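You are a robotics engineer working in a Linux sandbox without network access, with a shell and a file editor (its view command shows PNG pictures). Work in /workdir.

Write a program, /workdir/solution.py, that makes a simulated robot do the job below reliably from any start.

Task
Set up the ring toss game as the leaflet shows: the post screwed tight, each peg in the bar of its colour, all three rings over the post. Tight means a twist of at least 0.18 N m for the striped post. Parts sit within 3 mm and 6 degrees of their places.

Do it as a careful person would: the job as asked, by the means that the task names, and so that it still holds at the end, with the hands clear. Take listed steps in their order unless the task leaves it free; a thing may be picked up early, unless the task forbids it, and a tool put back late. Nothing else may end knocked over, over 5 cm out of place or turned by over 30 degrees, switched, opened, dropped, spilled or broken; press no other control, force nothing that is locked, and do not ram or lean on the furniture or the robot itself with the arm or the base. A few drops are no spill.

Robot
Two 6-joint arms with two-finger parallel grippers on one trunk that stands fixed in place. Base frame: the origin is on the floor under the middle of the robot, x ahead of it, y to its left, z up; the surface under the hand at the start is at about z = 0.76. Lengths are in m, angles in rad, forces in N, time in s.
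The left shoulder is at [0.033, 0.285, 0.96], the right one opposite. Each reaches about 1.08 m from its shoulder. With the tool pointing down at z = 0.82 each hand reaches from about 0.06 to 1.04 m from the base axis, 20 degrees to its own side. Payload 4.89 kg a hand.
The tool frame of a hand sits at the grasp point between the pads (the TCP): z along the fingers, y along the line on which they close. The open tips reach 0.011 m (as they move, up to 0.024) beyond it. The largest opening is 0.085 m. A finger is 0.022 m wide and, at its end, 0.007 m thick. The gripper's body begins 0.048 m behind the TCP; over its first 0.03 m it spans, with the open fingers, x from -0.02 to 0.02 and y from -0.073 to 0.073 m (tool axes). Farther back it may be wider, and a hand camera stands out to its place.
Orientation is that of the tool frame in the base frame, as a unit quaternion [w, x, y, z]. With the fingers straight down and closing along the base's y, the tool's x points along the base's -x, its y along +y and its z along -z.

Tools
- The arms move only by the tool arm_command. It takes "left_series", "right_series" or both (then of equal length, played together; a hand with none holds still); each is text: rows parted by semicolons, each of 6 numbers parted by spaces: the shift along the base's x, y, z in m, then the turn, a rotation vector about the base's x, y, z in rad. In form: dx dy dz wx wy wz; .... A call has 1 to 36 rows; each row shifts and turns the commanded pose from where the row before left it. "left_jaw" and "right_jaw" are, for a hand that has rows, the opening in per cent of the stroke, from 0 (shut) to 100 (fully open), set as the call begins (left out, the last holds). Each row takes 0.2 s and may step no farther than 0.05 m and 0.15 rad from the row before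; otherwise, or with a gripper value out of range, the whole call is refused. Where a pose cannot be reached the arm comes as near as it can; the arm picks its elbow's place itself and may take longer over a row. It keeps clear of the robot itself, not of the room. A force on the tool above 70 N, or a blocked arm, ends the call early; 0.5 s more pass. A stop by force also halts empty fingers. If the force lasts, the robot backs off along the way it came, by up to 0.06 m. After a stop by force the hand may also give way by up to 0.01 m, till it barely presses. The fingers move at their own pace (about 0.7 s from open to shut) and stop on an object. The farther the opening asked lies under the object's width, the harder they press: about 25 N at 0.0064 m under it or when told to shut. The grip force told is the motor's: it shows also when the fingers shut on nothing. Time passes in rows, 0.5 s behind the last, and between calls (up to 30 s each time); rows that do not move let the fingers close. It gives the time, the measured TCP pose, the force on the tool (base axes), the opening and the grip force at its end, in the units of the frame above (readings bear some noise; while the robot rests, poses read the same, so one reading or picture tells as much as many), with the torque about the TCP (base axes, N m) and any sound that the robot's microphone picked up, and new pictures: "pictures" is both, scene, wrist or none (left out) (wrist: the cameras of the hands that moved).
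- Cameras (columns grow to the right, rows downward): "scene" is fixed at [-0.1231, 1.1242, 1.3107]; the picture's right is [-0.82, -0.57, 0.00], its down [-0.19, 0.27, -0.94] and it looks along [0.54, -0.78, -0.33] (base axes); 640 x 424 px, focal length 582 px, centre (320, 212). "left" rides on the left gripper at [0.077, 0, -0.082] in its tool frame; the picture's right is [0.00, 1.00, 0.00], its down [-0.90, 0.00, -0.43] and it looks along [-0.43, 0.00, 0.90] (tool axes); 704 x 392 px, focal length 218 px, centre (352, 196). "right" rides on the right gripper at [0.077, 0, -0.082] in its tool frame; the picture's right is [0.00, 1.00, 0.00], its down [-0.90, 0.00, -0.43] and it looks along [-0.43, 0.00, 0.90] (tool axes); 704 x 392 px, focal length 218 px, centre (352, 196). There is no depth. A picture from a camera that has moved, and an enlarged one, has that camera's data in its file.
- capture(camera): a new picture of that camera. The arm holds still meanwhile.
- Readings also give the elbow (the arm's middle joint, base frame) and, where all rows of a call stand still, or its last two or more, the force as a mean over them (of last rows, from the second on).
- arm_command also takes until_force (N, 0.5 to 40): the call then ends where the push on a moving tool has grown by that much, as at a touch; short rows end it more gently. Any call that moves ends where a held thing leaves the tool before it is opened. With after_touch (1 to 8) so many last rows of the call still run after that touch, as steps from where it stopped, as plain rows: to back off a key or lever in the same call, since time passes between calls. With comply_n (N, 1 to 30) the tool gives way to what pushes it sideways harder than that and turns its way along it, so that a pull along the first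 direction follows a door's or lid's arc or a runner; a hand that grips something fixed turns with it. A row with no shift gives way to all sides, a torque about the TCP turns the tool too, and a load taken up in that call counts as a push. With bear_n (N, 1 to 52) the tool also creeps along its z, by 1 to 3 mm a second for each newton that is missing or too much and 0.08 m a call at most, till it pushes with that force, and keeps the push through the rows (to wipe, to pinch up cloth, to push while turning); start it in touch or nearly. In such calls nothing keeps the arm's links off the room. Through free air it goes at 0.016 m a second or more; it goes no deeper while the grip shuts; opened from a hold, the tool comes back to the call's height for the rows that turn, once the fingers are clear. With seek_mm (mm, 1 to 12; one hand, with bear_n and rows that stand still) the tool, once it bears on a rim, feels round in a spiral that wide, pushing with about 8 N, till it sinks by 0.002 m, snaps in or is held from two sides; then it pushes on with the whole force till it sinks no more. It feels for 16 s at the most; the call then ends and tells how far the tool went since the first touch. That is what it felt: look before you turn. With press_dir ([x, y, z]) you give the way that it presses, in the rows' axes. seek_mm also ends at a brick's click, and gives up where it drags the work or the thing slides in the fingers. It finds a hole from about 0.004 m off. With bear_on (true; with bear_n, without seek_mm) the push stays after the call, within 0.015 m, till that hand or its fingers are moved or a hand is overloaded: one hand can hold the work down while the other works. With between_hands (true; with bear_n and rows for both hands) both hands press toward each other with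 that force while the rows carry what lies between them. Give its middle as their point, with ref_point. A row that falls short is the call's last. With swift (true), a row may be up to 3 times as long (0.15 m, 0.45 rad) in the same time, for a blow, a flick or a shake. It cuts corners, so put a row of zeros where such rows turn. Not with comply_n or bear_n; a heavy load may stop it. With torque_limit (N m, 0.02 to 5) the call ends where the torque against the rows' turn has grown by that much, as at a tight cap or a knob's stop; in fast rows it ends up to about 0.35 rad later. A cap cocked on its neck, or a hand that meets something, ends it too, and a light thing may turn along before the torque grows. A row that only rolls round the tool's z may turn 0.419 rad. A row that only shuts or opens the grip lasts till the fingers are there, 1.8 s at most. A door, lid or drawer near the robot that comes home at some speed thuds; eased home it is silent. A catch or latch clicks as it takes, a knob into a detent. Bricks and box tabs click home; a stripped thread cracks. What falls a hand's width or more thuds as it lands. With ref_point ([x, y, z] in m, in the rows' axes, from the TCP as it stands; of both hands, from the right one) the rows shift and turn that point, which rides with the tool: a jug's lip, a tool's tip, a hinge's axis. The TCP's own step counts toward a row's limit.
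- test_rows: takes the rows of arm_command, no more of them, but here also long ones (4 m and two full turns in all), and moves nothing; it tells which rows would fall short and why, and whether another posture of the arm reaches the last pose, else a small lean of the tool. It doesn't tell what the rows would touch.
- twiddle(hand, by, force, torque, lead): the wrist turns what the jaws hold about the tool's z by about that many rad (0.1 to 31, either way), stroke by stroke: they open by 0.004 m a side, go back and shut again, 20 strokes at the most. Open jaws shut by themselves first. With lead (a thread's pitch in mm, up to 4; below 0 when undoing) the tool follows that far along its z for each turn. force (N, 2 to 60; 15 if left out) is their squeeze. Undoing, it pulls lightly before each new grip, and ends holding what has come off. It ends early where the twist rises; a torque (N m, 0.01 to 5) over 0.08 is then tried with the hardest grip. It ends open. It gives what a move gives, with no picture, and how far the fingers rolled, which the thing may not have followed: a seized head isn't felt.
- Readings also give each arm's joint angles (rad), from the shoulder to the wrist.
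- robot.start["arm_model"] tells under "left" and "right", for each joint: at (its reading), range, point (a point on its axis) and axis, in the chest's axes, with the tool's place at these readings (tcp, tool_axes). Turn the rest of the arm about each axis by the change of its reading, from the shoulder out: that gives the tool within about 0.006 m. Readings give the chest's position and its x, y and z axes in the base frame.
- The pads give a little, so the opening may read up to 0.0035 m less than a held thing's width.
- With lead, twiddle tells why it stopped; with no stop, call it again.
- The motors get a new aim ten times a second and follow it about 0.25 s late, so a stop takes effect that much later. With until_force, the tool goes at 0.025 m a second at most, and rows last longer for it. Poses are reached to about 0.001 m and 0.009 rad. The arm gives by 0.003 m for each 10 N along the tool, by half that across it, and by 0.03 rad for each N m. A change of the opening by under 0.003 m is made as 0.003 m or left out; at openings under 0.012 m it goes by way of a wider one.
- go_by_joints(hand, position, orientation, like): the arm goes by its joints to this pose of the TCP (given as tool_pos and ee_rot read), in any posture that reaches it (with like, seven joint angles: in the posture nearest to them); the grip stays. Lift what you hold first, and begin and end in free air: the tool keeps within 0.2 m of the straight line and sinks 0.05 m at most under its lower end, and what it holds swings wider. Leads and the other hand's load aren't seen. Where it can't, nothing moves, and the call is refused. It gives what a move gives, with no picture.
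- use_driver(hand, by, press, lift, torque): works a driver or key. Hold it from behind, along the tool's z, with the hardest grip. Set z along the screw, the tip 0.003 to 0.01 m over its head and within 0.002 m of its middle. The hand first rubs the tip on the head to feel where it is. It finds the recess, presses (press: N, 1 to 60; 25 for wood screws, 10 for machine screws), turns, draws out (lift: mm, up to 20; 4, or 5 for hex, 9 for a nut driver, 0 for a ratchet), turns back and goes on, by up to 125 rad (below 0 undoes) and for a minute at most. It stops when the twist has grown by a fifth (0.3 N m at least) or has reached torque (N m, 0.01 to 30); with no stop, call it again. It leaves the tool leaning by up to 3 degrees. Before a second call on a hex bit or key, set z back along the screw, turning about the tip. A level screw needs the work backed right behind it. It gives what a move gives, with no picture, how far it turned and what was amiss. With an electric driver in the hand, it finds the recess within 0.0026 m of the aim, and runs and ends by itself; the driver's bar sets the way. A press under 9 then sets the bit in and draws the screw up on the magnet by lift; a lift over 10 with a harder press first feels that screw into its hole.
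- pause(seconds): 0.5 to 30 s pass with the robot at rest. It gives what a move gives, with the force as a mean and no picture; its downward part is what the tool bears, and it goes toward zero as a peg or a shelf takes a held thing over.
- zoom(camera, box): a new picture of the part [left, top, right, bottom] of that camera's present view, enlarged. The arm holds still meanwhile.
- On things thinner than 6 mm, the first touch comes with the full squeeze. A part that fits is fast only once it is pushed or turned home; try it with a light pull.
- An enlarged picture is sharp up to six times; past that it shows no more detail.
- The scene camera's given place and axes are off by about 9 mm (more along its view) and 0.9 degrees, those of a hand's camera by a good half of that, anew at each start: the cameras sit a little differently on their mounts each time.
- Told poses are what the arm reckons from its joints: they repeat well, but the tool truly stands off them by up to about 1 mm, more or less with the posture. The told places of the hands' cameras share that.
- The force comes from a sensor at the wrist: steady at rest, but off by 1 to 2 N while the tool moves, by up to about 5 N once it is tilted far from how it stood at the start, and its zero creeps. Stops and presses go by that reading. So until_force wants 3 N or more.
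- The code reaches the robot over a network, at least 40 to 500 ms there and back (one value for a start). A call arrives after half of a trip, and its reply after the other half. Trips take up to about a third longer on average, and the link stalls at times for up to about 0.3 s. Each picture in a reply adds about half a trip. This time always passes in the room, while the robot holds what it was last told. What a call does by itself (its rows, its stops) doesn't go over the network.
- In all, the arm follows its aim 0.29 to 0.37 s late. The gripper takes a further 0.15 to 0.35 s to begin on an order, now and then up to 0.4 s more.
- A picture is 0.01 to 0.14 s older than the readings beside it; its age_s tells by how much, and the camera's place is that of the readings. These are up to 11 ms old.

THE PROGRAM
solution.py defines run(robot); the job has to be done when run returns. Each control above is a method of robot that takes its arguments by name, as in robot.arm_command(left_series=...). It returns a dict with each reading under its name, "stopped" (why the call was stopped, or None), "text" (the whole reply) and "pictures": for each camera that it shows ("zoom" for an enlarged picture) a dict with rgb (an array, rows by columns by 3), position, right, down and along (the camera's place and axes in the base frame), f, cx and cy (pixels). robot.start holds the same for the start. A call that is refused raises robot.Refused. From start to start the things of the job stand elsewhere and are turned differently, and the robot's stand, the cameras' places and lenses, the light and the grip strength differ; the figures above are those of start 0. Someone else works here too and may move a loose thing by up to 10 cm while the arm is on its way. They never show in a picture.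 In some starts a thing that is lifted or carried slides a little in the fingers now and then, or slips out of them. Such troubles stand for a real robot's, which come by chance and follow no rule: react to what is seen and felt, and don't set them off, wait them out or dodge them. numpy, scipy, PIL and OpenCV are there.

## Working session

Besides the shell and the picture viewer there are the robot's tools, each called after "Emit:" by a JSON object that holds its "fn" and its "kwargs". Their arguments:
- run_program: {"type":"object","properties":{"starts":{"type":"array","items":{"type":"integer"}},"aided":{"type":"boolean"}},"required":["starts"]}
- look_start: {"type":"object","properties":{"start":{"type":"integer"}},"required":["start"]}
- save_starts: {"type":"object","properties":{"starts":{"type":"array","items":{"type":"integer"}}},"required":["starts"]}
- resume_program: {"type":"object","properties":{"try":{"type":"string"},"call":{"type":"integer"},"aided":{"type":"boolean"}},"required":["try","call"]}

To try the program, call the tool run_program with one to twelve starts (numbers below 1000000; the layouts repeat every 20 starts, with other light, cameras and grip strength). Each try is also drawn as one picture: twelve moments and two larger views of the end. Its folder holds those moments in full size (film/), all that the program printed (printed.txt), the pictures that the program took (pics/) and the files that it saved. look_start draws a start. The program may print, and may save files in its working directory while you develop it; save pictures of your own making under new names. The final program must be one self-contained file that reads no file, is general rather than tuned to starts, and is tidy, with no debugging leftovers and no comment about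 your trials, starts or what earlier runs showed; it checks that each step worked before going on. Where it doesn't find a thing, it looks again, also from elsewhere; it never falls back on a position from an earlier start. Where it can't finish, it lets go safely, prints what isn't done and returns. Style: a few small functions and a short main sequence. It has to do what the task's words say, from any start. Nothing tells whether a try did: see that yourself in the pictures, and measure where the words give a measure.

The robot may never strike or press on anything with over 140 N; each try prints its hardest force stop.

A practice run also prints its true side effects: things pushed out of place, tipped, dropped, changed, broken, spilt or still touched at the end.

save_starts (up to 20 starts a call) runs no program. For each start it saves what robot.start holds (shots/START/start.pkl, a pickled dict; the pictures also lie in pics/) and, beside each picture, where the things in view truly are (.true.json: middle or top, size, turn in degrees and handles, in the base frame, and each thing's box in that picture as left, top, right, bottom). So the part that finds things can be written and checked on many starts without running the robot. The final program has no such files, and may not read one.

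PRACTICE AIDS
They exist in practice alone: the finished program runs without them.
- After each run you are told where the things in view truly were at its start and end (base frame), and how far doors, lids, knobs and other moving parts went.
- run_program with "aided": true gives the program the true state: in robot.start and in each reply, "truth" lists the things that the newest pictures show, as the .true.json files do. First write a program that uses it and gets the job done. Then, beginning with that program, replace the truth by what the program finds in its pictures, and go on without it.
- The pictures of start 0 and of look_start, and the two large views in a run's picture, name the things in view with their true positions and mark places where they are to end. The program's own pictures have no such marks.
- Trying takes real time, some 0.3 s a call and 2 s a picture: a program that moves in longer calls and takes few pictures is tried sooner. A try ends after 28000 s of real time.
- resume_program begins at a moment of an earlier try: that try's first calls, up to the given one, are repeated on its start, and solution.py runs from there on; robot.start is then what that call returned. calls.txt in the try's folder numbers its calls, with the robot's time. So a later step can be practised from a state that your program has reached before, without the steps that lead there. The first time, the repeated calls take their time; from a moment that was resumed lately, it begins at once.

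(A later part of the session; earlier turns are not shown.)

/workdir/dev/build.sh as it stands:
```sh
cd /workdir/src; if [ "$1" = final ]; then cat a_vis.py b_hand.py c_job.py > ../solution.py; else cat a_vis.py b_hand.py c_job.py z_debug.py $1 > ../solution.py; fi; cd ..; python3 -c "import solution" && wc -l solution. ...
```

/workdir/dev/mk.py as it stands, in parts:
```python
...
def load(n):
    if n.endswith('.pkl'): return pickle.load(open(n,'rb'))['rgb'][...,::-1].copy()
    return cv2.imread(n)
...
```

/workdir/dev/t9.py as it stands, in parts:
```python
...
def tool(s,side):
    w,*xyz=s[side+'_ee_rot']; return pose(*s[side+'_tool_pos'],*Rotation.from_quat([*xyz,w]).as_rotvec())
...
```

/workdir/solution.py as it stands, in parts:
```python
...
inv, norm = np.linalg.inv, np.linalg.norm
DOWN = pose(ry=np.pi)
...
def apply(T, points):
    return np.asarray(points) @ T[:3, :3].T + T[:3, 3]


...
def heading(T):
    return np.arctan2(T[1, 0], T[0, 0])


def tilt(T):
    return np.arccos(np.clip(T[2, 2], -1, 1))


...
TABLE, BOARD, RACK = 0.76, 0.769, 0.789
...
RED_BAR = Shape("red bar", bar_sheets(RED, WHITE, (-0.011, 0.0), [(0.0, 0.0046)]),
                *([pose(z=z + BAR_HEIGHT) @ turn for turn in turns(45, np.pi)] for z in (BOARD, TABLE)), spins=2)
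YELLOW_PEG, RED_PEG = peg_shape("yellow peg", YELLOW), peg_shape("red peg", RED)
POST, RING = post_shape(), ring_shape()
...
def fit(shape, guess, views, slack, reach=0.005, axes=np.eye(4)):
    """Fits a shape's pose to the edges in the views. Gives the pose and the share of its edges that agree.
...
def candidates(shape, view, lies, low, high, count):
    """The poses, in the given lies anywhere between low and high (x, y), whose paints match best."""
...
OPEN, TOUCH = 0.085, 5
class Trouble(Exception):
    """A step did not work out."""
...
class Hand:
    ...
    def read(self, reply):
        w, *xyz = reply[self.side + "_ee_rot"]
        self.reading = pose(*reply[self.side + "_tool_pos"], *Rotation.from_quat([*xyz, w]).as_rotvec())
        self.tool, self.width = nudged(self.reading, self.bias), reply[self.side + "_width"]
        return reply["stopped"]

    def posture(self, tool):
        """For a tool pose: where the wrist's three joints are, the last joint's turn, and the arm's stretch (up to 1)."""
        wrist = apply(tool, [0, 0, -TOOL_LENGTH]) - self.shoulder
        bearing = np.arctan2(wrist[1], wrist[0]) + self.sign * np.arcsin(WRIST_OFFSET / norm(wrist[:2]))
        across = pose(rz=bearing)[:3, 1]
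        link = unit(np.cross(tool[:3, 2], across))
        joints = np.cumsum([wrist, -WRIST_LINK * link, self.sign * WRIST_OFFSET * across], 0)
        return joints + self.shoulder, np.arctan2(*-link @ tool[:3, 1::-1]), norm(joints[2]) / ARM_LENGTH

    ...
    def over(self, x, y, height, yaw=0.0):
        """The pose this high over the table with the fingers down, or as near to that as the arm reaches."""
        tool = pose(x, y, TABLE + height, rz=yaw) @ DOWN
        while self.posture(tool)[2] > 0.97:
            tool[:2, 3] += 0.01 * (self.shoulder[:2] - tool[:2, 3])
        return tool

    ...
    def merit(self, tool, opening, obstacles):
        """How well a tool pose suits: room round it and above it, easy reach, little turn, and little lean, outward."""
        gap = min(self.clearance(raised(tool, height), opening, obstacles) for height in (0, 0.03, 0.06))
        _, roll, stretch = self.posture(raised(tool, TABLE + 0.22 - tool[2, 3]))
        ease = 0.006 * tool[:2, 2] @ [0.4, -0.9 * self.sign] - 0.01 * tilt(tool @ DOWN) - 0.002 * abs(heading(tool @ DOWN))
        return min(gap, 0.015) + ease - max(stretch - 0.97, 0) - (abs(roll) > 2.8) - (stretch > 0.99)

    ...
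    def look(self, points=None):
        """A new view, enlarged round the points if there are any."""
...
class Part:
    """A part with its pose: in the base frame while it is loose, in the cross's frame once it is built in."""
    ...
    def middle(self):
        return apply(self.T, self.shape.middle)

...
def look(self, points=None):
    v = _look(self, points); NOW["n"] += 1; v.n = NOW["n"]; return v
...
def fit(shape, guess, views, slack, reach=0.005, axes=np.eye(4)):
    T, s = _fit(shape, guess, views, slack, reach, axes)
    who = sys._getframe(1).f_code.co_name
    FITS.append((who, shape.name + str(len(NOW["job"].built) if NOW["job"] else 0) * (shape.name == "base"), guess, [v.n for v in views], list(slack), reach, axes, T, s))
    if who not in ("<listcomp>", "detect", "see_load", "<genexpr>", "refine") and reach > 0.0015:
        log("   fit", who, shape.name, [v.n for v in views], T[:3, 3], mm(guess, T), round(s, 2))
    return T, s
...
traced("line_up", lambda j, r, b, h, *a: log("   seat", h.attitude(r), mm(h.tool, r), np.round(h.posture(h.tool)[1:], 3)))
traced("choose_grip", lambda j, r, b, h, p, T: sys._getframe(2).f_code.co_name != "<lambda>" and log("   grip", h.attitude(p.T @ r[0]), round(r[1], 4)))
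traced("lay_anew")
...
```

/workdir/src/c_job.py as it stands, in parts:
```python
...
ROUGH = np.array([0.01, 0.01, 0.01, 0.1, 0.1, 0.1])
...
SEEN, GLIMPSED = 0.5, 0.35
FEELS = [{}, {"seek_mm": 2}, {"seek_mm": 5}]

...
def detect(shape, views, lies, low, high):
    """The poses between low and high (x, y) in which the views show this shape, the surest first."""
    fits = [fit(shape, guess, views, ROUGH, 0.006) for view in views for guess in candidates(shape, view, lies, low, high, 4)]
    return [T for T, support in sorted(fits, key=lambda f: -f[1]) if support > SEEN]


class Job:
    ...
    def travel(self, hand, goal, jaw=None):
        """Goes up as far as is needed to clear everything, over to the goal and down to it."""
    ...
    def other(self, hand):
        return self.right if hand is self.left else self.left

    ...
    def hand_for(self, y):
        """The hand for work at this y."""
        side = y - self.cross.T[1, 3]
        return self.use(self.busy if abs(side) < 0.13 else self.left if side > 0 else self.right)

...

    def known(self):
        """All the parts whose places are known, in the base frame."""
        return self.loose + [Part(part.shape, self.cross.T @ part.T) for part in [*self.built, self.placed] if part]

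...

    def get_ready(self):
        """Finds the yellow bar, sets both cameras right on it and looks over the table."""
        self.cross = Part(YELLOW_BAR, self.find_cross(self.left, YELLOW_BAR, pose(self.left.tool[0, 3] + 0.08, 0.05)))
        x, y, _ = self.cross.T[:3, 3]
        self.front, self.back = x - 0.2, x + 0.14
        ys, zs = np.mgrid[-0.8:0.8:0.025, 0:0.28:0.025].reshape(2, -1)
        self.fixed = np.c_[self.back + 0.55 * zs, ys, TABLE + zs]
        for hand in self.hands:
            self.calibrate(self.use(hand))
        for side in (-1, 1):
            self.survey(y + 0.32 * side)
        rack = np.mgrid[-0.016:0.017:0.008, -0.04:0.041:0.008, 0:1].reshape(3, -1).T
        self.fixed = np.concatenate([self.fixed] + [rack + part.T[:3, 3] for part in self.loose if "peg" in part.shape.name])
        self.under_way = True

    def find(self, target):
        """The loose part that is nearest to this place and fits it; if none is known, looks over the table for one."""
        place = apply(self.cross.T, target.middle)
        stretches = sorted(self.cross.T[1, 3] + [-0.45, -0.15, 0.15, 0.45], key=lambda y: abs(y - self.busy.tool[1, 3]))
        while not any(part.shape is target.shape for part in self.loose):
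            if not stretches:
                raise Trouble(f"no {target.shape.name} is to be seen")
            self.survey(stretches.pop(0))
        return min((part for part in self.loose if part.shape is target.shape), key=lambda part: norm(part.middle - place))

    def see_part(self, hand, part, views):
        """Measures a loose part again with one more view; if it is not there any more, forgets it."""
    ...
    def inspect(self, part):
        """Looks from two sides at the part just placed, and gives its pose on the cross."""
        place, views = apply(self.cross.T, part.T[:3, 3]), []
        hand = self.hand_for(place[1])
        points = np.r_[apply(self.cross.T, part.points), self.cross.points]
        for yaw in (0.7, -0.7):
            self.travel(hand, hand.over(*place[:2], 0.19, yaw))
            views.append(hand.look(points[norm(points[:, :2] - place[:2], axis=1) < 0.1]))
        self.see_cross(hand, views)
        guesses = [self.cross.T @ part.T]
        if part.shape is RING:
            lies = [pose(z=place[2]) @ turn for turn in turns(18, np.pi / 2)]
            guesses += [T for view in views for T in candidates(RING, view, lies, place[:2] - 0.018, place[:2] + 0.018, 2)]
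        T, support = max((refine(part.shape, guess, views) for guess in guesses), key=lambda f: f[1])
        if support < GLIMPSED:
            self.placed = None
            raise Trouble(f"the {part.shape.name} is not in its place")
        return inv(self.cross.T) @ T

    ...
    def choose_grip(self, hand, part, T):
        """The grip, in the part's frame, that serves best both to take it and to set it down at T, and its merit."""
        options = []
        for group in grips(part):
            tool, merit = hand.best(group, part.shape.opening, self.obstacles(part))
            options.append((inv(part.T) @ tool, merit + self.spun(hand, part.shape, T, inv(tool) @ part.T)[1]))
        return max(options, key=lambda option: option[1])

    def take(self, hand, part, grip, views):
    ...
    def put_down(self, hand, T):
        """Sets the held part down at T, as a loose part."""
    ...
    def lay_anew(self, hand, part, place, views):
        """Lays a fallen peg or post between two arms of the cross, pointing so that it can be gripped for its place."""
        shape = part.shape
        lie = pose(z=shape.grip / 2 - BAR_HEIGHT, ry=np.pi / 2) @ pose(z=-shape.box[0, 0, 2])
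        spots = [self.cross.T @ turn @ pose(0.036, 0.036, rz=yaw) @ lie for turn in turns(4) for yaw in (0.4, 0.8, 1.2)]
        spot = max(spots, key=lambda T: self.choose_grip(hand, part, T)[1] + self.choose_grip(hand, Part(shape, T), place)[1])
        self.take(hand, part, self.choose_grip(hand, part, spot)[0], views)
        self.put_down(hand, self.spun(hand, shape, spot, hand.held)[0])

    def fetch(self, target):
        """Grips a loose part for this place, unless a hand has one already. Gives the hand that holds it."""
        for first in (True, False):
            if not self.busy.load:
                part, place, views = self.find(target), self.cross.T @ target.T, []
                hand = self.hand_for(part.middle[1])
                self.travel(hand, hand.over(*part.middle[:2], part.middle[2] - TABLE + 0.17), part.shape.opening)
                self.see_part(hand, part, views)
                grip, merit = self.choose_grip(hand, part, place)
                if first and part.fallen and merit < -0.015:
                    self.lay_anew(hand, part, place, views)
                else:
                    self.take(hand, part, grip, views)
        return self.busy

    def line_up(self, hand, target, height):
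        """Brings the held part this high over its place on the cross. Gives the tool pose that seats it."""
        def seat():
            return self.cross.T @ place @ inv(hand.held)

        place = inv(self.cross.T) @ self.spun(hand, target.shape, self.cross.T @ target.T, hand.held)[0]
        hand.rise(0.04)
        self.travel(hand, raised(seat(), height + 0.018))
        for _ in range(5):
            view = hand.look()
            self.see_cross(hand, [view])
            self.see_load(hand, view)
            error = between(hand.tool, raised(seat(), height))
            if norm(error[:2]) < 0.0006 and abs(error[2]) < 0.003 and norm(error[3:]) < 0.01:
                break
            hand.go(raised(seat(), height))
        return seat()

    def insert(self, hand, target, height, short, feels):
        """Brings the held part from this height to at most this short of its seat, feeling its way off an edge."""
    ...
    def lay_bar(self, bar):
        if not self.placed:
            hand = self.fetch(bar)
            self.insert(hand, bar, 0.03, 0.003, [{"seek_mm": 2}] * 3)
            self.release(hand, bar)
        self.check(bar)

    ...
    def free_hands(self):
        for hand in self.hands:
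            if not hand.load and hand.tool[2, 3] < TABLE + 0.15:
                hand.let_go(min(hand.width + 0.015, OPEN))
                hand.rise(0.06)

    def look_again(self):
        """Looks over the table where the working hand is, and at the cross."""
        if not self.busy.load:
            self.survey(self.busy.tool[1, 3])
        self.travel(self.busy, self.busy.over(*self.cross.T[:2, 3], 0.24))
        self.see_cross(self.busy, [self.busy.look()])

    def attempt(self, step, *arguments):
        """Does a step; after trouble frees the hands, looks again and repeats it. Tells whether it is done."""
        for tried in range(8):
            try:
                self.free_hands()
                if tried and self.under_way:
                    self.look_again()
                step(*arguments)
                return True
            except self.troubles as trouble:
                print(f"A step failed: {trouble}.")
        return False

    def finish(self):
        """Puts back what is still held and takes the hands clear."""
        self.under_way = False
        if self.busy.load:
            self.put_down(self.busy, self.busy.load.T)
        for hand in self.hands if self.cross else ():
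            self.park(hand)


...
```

```bash
cd /workdir; for s in 0 1 2 3 7 8; do echo == $s; awk '/DROP/{p=1} p' runs/017_start$s/log.txt | grep -E "PRINT|DROP|END|survey|lay_anew|grip|twiddle|part post" | cut -c1-170; done | head -100
```

```text
== 0
[75 158s] DROP post [0.6248 0.1036 0.9083]
[77 162s] PRINT A step failed: the post slipped out of the fingers.
[86 179s] survey [0.1] post [0.683 0.147 0.776] tilt 1.56; post [0.7   0.16  0.775] tilt 1.61; post [0.635 0.111 0.776] tilt 1.56
[90 185s]    part post 30 [0.6824 0.1474 0.7759] 1.56 [0.47 0.47]
[90 185s]    grip [ 0.6226  0.1031  0.7903  0.3575 -0.4818  0.      0.6383] -0.003
[93 192s]    part post 31 [0.6833 0.1477 0.7747] 1.58 [0.47 0.44]
[94 196s] PRINT A step failed: something is in the left hand's way.
[100 205s] survey [0.1] post [0.683 0.147 0.775] tilt 1.56
[104 212s]    part post 35 [0.6343 0.1118 0.7768] 1.58 [0.92 0.92]
[104 212s]    grip [ 0.6941  0.1562  0.79   -0.3572  0.4821  0.      0.6377] 0.0094
[107 219s]    part post 36 [0.6351 0.112  0.7741] 1.56 [0.95 0.93]
[109 223s]    part post 37 [0.6352 0.112  0.7739] 1.56 [0.96 0.95]
[132 268s] PRINT A step failed: the post has to be gripped anew, along its axis.
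[141 287s] survey [0.05] ring [ 0.726 -0.193  0.777]; red peg [ 0.577 -0.164  0.82 ]; post [0.641 0.036 0.848]
[145 290s]    part post 47 [0.6405 0.0356 0.7898] 0.0 [0.73 0.72]
[145 290s]    grip [ 0.6405  0.0356  0.8798 -0.0001 -0.0001 -0.      0.0044] 0.0299
[147 292s]    part post 48 [0.6404 0.0357 0.7904] 0.0 [0.78 0.79]
[149 296s]    part post 49 [0.6406 0.0357 0.7896] 0.0 [0.79 0.82]
[159 379s]     twiddle l {'by': 20, 'force': 20, 'torque': 0.28, 'lead': 1.25} [0.6411, 0.0354, 0.8771] 0.0425 [-0.5, 0.0, 0.0] 0.0  fingers rolled: 18.675 strokes: 7
[160 442s]     twiddle l {'by': 20, 'force': 20, 'torque': 0.28, 'lead': 1.25} [0.6415, 0.0349, 0.8736] 0.0425 [-0.2, -0.5, -0.4] 0.0  fingers rolled: 15.708 strokes: 6
[161 485s]     twiddle l {'by': 20, 'force': 20, 'torque': 0.28, 'lead': 1.25} [0.6412, 0.035, 0.8739] 0.0437 [-0.3, -0.3, 0.6] 0.0 the twist at the wrist rose to the tor
[170 511s] END 468
== 1
[80 207s] DROP post [0.6645 0.2216 0.9047]
[82 212s] PRINT A step failed: the post slipped out of the fingers.
[91 233s] survey [0.22] post [0.664 0.222 0.822]
[95 241s]    part post 33 [0.6645 0.2216 0.7606] 0.0 [0.81 0.8 ]
[95 241s]    grip [ 0.6644  0.2216  0.8506 -0.0002 -0.0006 -0.      0.0154] 0.0299
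[98 247s]    part post 34 [0.6644 0.2217 0.7606] 0.0 [0.84 0.86]
[100 252s]    part post 35 [0.6646 0.2218 0.7598] 0.0 [0.82 0.85]
[117 356s]     twiddle l {'by': 20, 'force': 20, 'torque': 0.28, 'lead': 1.25} [0.7103, 0.0869, 0.8787] 0.0428 [1.1, -0.3, 0.7] 0.1  fingers rolled: 18.675 strokes: 7
[118 422s]     twiddle l {'by': 20, 'force': 20, 'torque': 0.28, 'lead': 1.25} [0.71, 0.0865, 0.8768] 0.0439 [0.9, -0.3, 0.2] 0.1  fingers rolled: 15.708 strokes: 6
[119 458s]     twiddle l {'by': 20, 'force': 20, 'torque': 0.28, 'lead': 1.25} [0.7105, 0.0866, 0.8774] 0.0436 [1.2, -0.4, 0.4] 0.0 the twist at the wrist rose to the tor
[129 490s] END 423
== 2
[81 189s] DROP post [0.6711 0.0253 0.9052]
[83 194s] PRINT A step failed: the post slipped out of the fingers.
[93 213s] survey [0.02] post [0.672 0.023 0.821]
[97 220s]    part post 32 [0.6721 0.0233 0.7606] 0.0 [0.81 0.81]
[97 220s]    grip [ 0.6721  0.0234  0.8506 -0.001  -0.0003 -0.      0.0101] 0.03
[100 224s]    part post 33 [0.672  0.0234 0.7611] 0.0 [0.83 0.82]
[102 229s]    part post 34 [0.6722 0.0235 0.7605] 0.0 [0.79 0.82]
[118 325s]     twiddle l {'by': 20, 'force': 20, 'torque': 0.28, 'lead': 1.25} [0.7101, -0.0824, 0.8767] 0.0424 [0.4, 0.6, 0.0] 0.0  fingers rolled: 18.85 strokes: 7
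[119 389s]     twiddle l {'by': 20, 'force': 20, 'torque': 0.28, 'lead': 1.25} [0.7117, -0.0827, 0.8753] 0.0424 [0.0, 0.9, 0.6] 0.1  fingers rolled: 15.708 strokes: 6
[120 424s]     twiddle l {'by': 20, 'force': 20, 'torque': 0.28, 'lead': 1.25} [0.7105, -0.0822, 0.875] 0.0424 [0.3, 0.1, 0.4] 0.1 the twist at the wrist rose to the torq
[130 454s] END 414
== 3
[79 180s] DROP post [0.717  0.0593 0.9066]
[81 184s] PRINT A step failed: the post slipped out of the fingers.
[90 203s] survey [0.06] post [0.715 0.059 0.821]
[94 208s]    part post 32 [0.7151 0.0594 0.7607] 0.0 [0.73 0.72]
[94 208s]    grip [ 0.7151  0.0594  0.8507  0.0002 -0.0002  0.     -0.004 ] 0.0299
[97 213s]    part post 33 [0.715  0.0593 0.7608] 0.0 [0.78 0.77]
[99 218s]    part post 34 [0.7153 0.0594 0.7597] 0.0 [0.77 0.77]
[120 319s]     twiddle l {'by': 20, 'force': 20, 'torque': 0.28, 'lead': 1.25} [0.7316, -0.0243, 0.8806] 0.0425 [-0.2, -0.2, 0.4] 0.1  fingers rolled: 18.85 strokes: 7
[121 384s]     twiddle l {'by': 20, 'force': 20, 'torque': 0.28, 'lead': 1.25} [0.7321, -0.0243, 0.8783] 0.0425 [0.6, -0.6, 0.4] 0.1  fingers rolled: 15.708 strokes: 6
[122 418s]     twiddle l {'by': 20, 'force': 20, 'torque': 0.28, 'lead': 1.25} [0.7325, -0.0245, 0.8778] 0.0425 [0.6, -0.3, -0.1] 0.2 the twist at the wrist rose to the t
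[131 447s] END 414
== 7
[73 177s] DROP post [0.5543 0.1729 0.9018]
[75 182s] PRINT A step failed: the post slipped out of the fingers.
[85 203s] survey [0.17] ring [0.656 0.403 0.778]; post [0.553 0.165 0.82 ]
[89 212s]    part post 29 [0.5532 0.1646 0.7604] 0.0 [0.76 0.77]
[89 212s]    grip [ 0.5531  0.1646  0.8504 -0.0003 -0.0007 -0.      0.007 ] 0.03
[92 217s]    part post 30 [0.5531 0.1646 0.7609] 0.0 [0.81 0.81]
[94 222s]    part post 31 [0.5533 0.1646 0.7602] 0.0 [0.85 0.83]
[110 321s]     twiddle l {'by': 20, 'force': 20, 'torque': 0.28, 'lead': 1.25} [0.6015, -0.0254, 0.8772] 0.0422 [-0.2, 0.5, 0.4] 0.1  fingers rolled: 18.85 strokes: 7
[111 384s]     twiddle l {'by': 20, 'force': 20, 'torque': 0.28, 'lead': 1.25} [0.6004, -0.0262, 0.8748] 0.0422 [0.1, 1.1, 0.2] 0.0  fingers rolled: 15.708 strokes: 6
[112 419s]     twiddle l {'by': 20, 'force': 20, 'torque': 0.28, 'lead': 1.25} [0.6024, -0.0263, 0.8752] 0.0425 [-0.6, 0.5, 0.5] 0.0 the twist at the wrist rose to the to
[122 450s] END 410
== 8
[75 190s] DROP post [0.7367 0.0975 0.9079]
[77 195s] PRINT A step failed: the post slipped out of the fingers.
[86 215s] survey [0.1] post [0.736 0.098 0.821]
[90 221s]    part post 30 [0.7364 0.0978 0.7599] 0.0 [0.78 0.78]
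[90 221s]    grip [ 0.7364  0.0977  0.8499  0.0004 -0.0002  0.     -0.0056] 0.0299
[93 227s]    part post 31 [0.7363 0.0976 0.7599] 0.0 [0.83 0.81]
[95 232s]    part post 32 [0.7363 0.0975 0.7598] 0.0 [0.81 0.83]
[112 333s]     twiddle l {'by': 20, 'force': 20, 'torque': 0.28, 'lead': 1.25} [0.7501, 0.0454, 0.8782] 0.0425 [0.0, -0.5, 0.6] 0.1  fingers rolled: 18.675 strokes: 7
[113 397s]     twiddle l {'by': 20, 'force': 20, 'torque': 0.28, 'lead': 1.25} [0.7505, 0.0455, 0.8765] 0.0425 [-0.3, 0.0, 0.5] 0.2  fingers rolled: 15.708 strokes: 6
[114 432s]     twiddle l {'by': 20, 'force': 20, 'torque': 0.28, 'lead': 1.25} [0.7502, 0.0453, 0.8768] 0.0425 [-0.6, 0.3, 0.6] 0.1 the twist at the wrist rose to the tor
[123 461s] END 440
```

```bash
cd /workdir; for s in 7 8; do echo == $s; grep -E "see_cross|steady|jaw|calibrate|twiddle|DROP|bear_n" runs/017_start$s/log.txt | cut -c1-150; done
```

```text
== 7
[13 30s]    fit calibrate base [2, 3, 4, 5] [ 0.6047 -0.0249  0.782 ] [-0.6 -1.7  0.  -0.  -0.   0. ] 0.9
[13 30s]    fit calibrate base [2, 3, 4, 5] [ 0.6047 -0.0249  0.7821] [-0.  0.  0. -0. -0. -0.] 0.91
[23 61s]    fit calibrate base [6, 7, 8, 9] [ 0.6057 -0.0226  0.782 ] [ 1.   2.3 -0.1 -0.  -0.   0.2] 0.9
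[23 61s]    fit calibrate base [6, 7, 8, 9] [ 0.6057 -0.0226  0.7819] [-0.   0.  -0.1 -0.  -0.  -0. ] 0.92
[40 101s]     arm_command l {'left_jaw': 0.0} [0.6228, 0.2996, 0.7938] 0.036 [0.0, 0.3, 0.6] 42.6  
[45 116s]    fit see_cross base [17] [ 0.6046 -0.025   0.7818] [-1.1 -2.4 -0.2  0.  -0.  -0.2] 0.92
[47 118s]    fit see_cross base [18] [ 0.6046 -0.025   0.7818] [-0.1 -0.   0.1  0.   0.  -0. ] 0.9
[49 125s]     arm_command l {'bear_n': 10, 'seek_mm': 2} [0.6279, -0.0003, 0.7849] 0.036 [-0.4, 0.7, 1.1] 42.6 row 4 (left hand): it sank and bears ag
[55 138s]    fit see_cross base [19, 20] [ 0.6023 -0.0255  0.7822] [-2.2 -0.6  0.4  0.   0.   0.7] 0.84
[63 155s]     arm_command l {'left_jaw': 0.0} [0.5361, 0.2508, 0.8584] 0.0289 [0.2, 0.4, 0.6] 42.7  
[63 155s] steady right
[66 163s]    fit see_cross base [24] [ 0.603  -0.0235  0.7826] [ 0.6  2.   0.4 -0.  -0.   0.1] 0.91
[69 168s]    fit see_cross base [25] [ 0.6025 -0.0237  0.7828] [-0.4 -0.2  0.2  0.  -0.  -0. ] 0.85
[71 174s]     arm_command r {'right_jaw': 0.0} [0.5247, -0.1032, 0.7898] 0.036 [0.3, -0.3, -0.1] 43.0  
[73 177s] DROP post [0.5543 0.1729 0.9018]
[75 182s]     arm_command l {'left_jaw': 0.0} [0.5553, 0.1728, 0.9043] 0.0 [-0.4, 0.3, 5.2] 33.4  
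[87 208s]    fit see_cross base [28] [ 0.6028 -0.0256  0.7828] [ 0.2 -1.9 -0.   0.   0.  -0.2] 0.91
[95 225s]     arm_command l {'left_jaw': 0.0} [0.5537, 0.1642, 0.8513] 0.0289 [-0.3, 1.1, 0.1] 42.5  
[95 225s] steady right
[98 233s]    fit see_cross base [32] [ 0.6028 -0.0236  0.7829] [ 0.   2.1  0.  -0.  -0.   0.1] 0.92
[101 238s]    fit see_cross base [33] [ 0.6023 -0.0236  0.783 ] [-0.5 -0.1  0.1  0.  -0.   0. ] 0.87
[103 244s]     arm_command r {'right_jaw': 0.0} [0.5245, -0.1037, 0.7896] 0.036 [1.3, 0.1, -0.4] 42.0  
[106 249s]    fit see_cross base [34] [ 0.6024 -0.0256  0.7823] [ 0.1 -2.  -0.6 -0.  -0.  -0.2] 0.85
[108 251s]    fit see_cross base [35] [ 0.6022 -0.0257  0.782 ] [-0.3 -0.1 -0.3 -0.  -0.  -0. ] 0.87
[110 321s]     twiddle l {'by': 20, 'force': 20, 'torque': 0.28, 'lead': 1.25} [0.6015, -0.0254, 0.8772] 0.0422 [-0.2, 0.5, 0.4] 0.1  fingers rolled: 
[111 384s]     twiddle l {'by': 20, 'force': 20, 'torque': 0.28, 'lead': 1.25} [0.6004, -0.0262, 0.8748] 0.0422 [0.1, 1.1, 0.2] 0.0  fingers rolled: 1
[112 419s]     twiddle l {'by': 20, 'force': 20, 'torque': 0.28, 'lead': 1.25} [0.6024, -0.0263, 0.8752] 0.0425 [-0.6, 0.5, 0.5] 0.0 the twist at the 
[121 444s]    fit see_cross base [36, 37] [ 0.6016 -0.0253  0.7821] [-0.5  0.4  0.1  0.   0.1  0.1] 0.72
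== 8
[13 31s]    fit calibrate base [2, 3, 4, 5] [0.7491 0.0472 0.7819] [-2.3 -2.  -0.1  0.  -0.   0. ] 0.94
[13 31s]    fit calibrate base [2, 3, 4, 5] [0.7491 0.0472 0.7819] [-0.  -0.  -0.1  0.  -0.   0. ] 0.95
[23 63s]    fit calibrate base [6, 7, 8, 9] [0.7498 0.05   0.7818] [ 0.7  2.8 -0.  -0.   0.  -0.1] 0.92
[23 63s]    fit calibrate base [6, 7, 8, 9] [0.7498 0.05   0.7818] [ 0.  0. -0. -0.  0. -0.] 0.93
[40 105s]     arm_command l {'left_jaw': 0.0} [0.774, 0.3206, 0.7943] 0.0359 [-0.1, 0.3, 1.2] 42.3  
[45 119s]    fit see_cross base [17] [0.7491 0.0472 0.7819] [-0.7 -2.8  0.1  0.  -0.   0.1] 0.94
[47 121s]    fit see_cross base [18] [0.749  0.0471 0.7819] [-0.  -0.2  0.   0.  -0.  -0. ] 0.93
[49 124s]    fit see_cross base [19] [0.7491 0.0472 0.7819] [ 0.1  0.1  0.   0.  -0.   0. ] 0.91
[51 134s]     arm_command l {'bear_n': 10, 'seek_mm': 2} [0.78, 0.0273, 0.7853] 0.0359 [0.1, 0.1, 0.4] 42.4 row 4 (left hand): it sank and bears again
[57 148s]    fit see_cross base [20, 21] [0.7495 0.0457 0.7819] [ 0.4 -1.5 -0.  -0.   0.   0.9] 0.85
[65 167s]     arm_command l {'left_jaw': 0.0} [0.6816, 0.2828, 0.8596] 0.0289 [0.2, 0.6, 1.2] 42.7  
[65 167s] steady right
[68 174s]    fit see_cross base [25] [0.7507 0.048  0.7825] [ 1.2  2.3  0.6  0.   0.  -0.2] 0.85
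[71 180s]    fit see_cross base [26] [0.7506 0.0476 0.7825] [-0.2 -0.4 -0.  -0.   0.   0.1] 0.71
[73 186s]     arm_command r {'right_jaw': 0.0} [0.6834, -0.0595, 0.7897] 0.0359 [-0.3, 0.4, 4.0] 41.8  
[75 190s] DROP post [0.7367 0.0975 0.9079]
[77 195s]     arm_command l {'left_jaw': 0.0} [0.7363, 0.0979, 0.9084] 0.0 [-0.1, 0.9, 0.7] 34.1  
[88 219s]    fit see_cross base [29] [0.7497 0.0458 0.7823] [-0.9 -1.7 -0.2  0.  -0.  -0.1] 0.89
[96 235s]     arm_command l {'left_jaw': 0.0} [0.7364, 0.0976, 0.8506] 0.0285 [0.1, 0.3, 0.8] 42.7  
[96 235s] steady right
[99 243s]    fit see_cross base [33] [0.7505 0.0479 0.7825] [ 0.8  2.   0.1 -0.   0.  -0.2] 0.81
[102 248s]    fit see_cross base [34] [0.7506 0.0476 0.7826] [ 0.1 -0.2  0.2 -0.   0.  -0.1] 0.62
[104 254s]     arm_command r {'right_jaw': 0.0} [0.6824, -0.0599, 0.7897] 0.0359 [0.1, 0.4, 0.0] 42.9  
[108 260s]    fit see_cross base [35] [0.7495 0.0454 0.7821] [-1.1 -2.2 -0.5  0.  -0.  -0. ] 0.92
[110 262s]    fit see_cross base [36] [0.7497 0.0452 0.7821] [ 0.2 -0.2 -0.   0.  -0.  -0. ] 0.95
[112 333s]     twiddle l {'by': 20, 'force': 20, 'torque': 0.28, 'lead': 1.25} [0.7501, 0.0454, 0.8782] 0.0425 [0.0, -0.5, 0.6] 0.1  fingers rolled: 1
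[113 397s]     twiddle l {'by': 20, 'force': 20, 'torque': 0.28, 'lead': 1.25} [0.7505, 0.0455, 0.8765] 0.0425 [-0.3, 0.0, 0.5] 0.2  fingers rolled: 1
[114 432s]     twiddle l {'by': 20, 'force': 20, 'torque': 0.28, 'lead': 1.25} [0.7502, 0.0453, 0.8768] 0.0425 [-0.6, 0.3, 0.6] 0.1 the twist at the w
[122 454s]    fit see_cross base [37, 38] [0.7503 0.0448 0.7819] [ 0.7 -0.5 -0.2  0.  -0.1 -0.1] 0.74
```

View /workdir/start0/pics/000_scene.png

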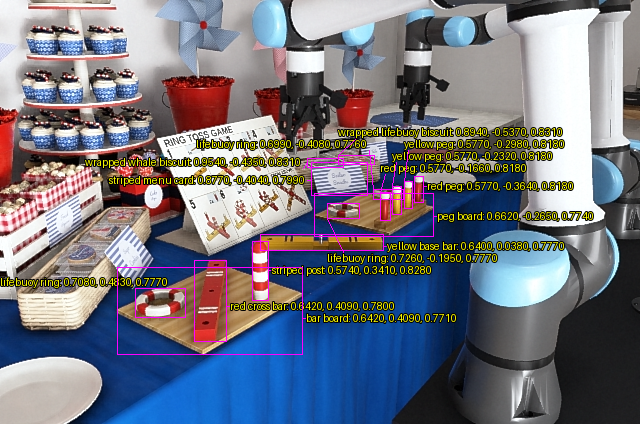

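```bash
cd /workdir; python3 - <<'E'
def sub(f,a,b):
    f='src/'+f+'.py'; s=open(f).read(); assert s.count(a)==1,(a,s.count(a)); open(f,'w').write(s.replace(a,b))
s=open('src/c_job.py').read()
a=s.index('    def known(self'); b=s.index('    def get_ready')
s=s[:a]+'''    def lacks(self, shape):
        """Whether a part of this shape is not accounted for."""
        return sum(part.shape is shape for part in [*self.loose, *self.built, self.placed] if part) < shape.count

    def note(self, part):
        """Takes a part for a loose one, unless it is known already."""
        known = [other.middle for other in self.loose]
        known += [apply(self.cross.T, other.middle) for other in [*self.built, self.placed] if other]
        if self.lacks(part.shape) and all(norm(part.middle - middle) > 0.012 for middle in known):
            self.loose.append(part)

    def survey(self, y):
        """Notes the loose parts on the stretch of table round this y; once the job is under way, also fallen ones."""
        hand, views = self.hand_for(y), []
        for dy in (-0.05, 0.05):
            self.travel(hand, hand.over(self.back - 0.14, y + dy, 0.25), OPEN)
            views.append(hand.look())
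        self.loose = [part for part in self.loose if abs(part.middle[1] - y) > 0.2]
        for fallen, shape in product(range(1 + self.under_way), (RED_BAR, POST, RING, YELLOW_PEG, RED_PEG)):
            lies, back = (shape.lies, self.back + 0.06) if fallen else (shape.stands, self.back)
            if self.lacks(shape):
                for T in detect(shape, views, lies, (self.front, y - 0.25), (back, y + 0.25)):
                    self.note(Part(shape, T))

'''+s[b:]
a=s.index('    def fetch(self'); b=s.index('    def line_up')
s=s[:a]+'''    def fetch(self, target, laid_anew=False):
        """Grips a loose part for this place, unless a hand has one already. Gives the hand that holds it."""
        if self.busy.load:
            return self.busy
        part, place, views = self.find(target), self.cross.T @ target.T, []
        hand = self.hand_for(part.middle[1])
        self.travel(hand, hand.over(*part.middle[:2], part.middle[2] - TABLE + 0.17), part.shape.opening)
        self.see_part(hand, part, views)
        grip, merit = self.choose_grip(hand, part, place)
        if part.fallen and merit < -0.015 and not laid_anew:
            self.lay_anew(hand, part, place, views)
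            return self.fetch(target, laid_anew=True)
        self.take(hand, part, grip, views)
        return hand

'''+s[b:]
open('src/c_job.py','w').write(s)
sub('c_job','norm(part.middle - middle) > 0.012','norm(part.middle - middle) > 0.016')
sub('c_job','FEELS = [{}, {"seek_mm": 2}, {"seek_mm": 5}]','FEELS = [{}, {"seek_mm": 2}, {"seek_mm": 2}, {"seek_mm": 5}]')
sub('c_job','self.insert(hand, bar, 0.03, 0.003, [{"seek_mm": 2}] * 3)','self.insert(hand, bar, 0.03, 0.003, FEELS)')
sub('c_job','''        spot = max(spots, key=lambda T: self.choose_grip(hand, part, T)[1] + self.choose_grip(hand, Part(shape, T), place)[1])
        self.take(hand, part, self.choose_grip(hand, part, spot)[0], views)
''','''        options = [(spot, *self.choose_grip(hand, part, spot), self.choose_grip(hand, Part(shape, spot), place)[1])
                   for spot in spots]
        spot, grip, _, _ = max(options, key=lambda option: sum(option[2:]))
        self.take(hand, part, grip, views)
''')
sub('c_job','''        for tried in range(8):
            try:
                self.free_hands()
                if tried and self.under_way:''','''        for tried in range(9):
            try:
                self.free_hands()
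                if tried in (3, 6):
                    self.put_back()
                if tried and self.under_way:''')
sub('c_job','''        if self.busy.load:
            self.put_down(self.busy, self.busy.load.T)
        for hand in self.hands if self.cross else ():''','''        self.put_back()
        for hand in self.hands if self.cross else ():''')
sub('c_job','''    def look_again(self):''','''    def put_back(self):
        """Sets a held part down where it was taken from."""
        if self.busy.load:
            self.put_down(self.busy, self.busy.load.T)

    def look_again(self):''')
sub('c_job','''    fits = [fit(shape, guess, views, ROUGH, 0.006) for view in views for guess in candidates(shape, view, lies, low, high, 4)]
''','''    guesses = [guess for view in views for guess in candidates(shape, view, lies, low, high, 4)]
    fits = [fit(shape, guess, views, ROUGH, 0.006) for guess in guesses]
''')
sub('c_job','''        self.fixed = np.concatenate([self.fixed] + [rack + part.T[:3, 3] for part in self.loose if "peg" in part.shape.name])
''','''        pegs = [part for part in self.loose if part.shape in (YELLOW_PEG, RED_PEG)]
        self.fixed = np.concatenate([self.fixed] + [rack + peg.T[:3, 3] for peg in pegs])
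''')
sub('c_job','''        stretches = sorted(self.cross.T[1, 3] + [-0.45, -0.15, 0.15, 0.45], key=lambda y: abs(y - self.busy.tool[1, 3]))
        while not any(part.shape is target.shape for part in self.loose):
            if not stretches:
                raise Trouble(f"no {target.shape.name} is to be seen")
            self.survey(stretches.pop(0))
        return min((part for part in self.loose if part.shape is target.shape), key=lambda part: norm(part.middle - place))
''','''        stretches = list(self.cross.T[1, 3] + [-0.45, -0.15, 0.15, 0.45])
        stretches.sort(key=lambda y: abs(y - self.busy.tool[1, 3]))
        while not (parts := [part for part in self.loose if part.shape is target.shape]):
            if not stretches:
                raise Trouble(f"no {target.shape.name} is to be seen")
            self.survey(stretches.pop(0))
        return min(parts, key=lambda part: norm(part.middle - place))
''')
sub('c_job','''            guesses += [T for view in views for T in candidates(RING, view, lies, place[:2] - 0.018, place[:2] + 0.018, 2)]
''','''            for view in views:
                guesses += candidates(RING, view, lies, place[:2] - 0.018, place[:2] + 0.018, 2)
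''')
sub('b_hand','''        """For a tool pose: where the wrist's three joints are, the last joint's turn, and the arm's stretch (up to 1)."""''',
'''        """For a tool pose: the places of the wrist's joints, the last one's turn, and the arm's stretch (up to 1)."""''')
sub('b_hand','''        """How well a tool pose suits: room round it and above it, easy reach, little turn, and little lean, outward."""''',
'''        """How well a tool pose suits: room round and above it, easy reach, little turn, and little lean, outward."""''')
sub('b_hand','''        ease = 0.006 * tool[:2, 2] @ [0.4, -0.9 * self.sign] - 0.01 * tilt(tool @ DOWN) - 0.002 * abs(heading(tool @ DOWN))
''','''        outward = tool[:2, 2] @ [0.4, -0.9 * self.sign]
        ease = 0.006 * outward - 0.01 * tilt(tool @ DOWN) - 0.002 * abs(heading(tool @ DOWN))
''')
sub('z_debug','sys._getframe(2).f_code.co_name != "<lambda>"','sys._getframe(2).f_code.co_name == "fetch"')
E
sh dev/build.sh final; python3 --version; awk 'length>120{print FILENAME": "FNR": "length}' solution.py; python3 -m pyflakes solution.py 2>&1 | head; sh dev/build.sh
```

```text
1037 solution.py
Python 3.13.15
python3.13: No module named pyflakes
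1138 solution.py
```

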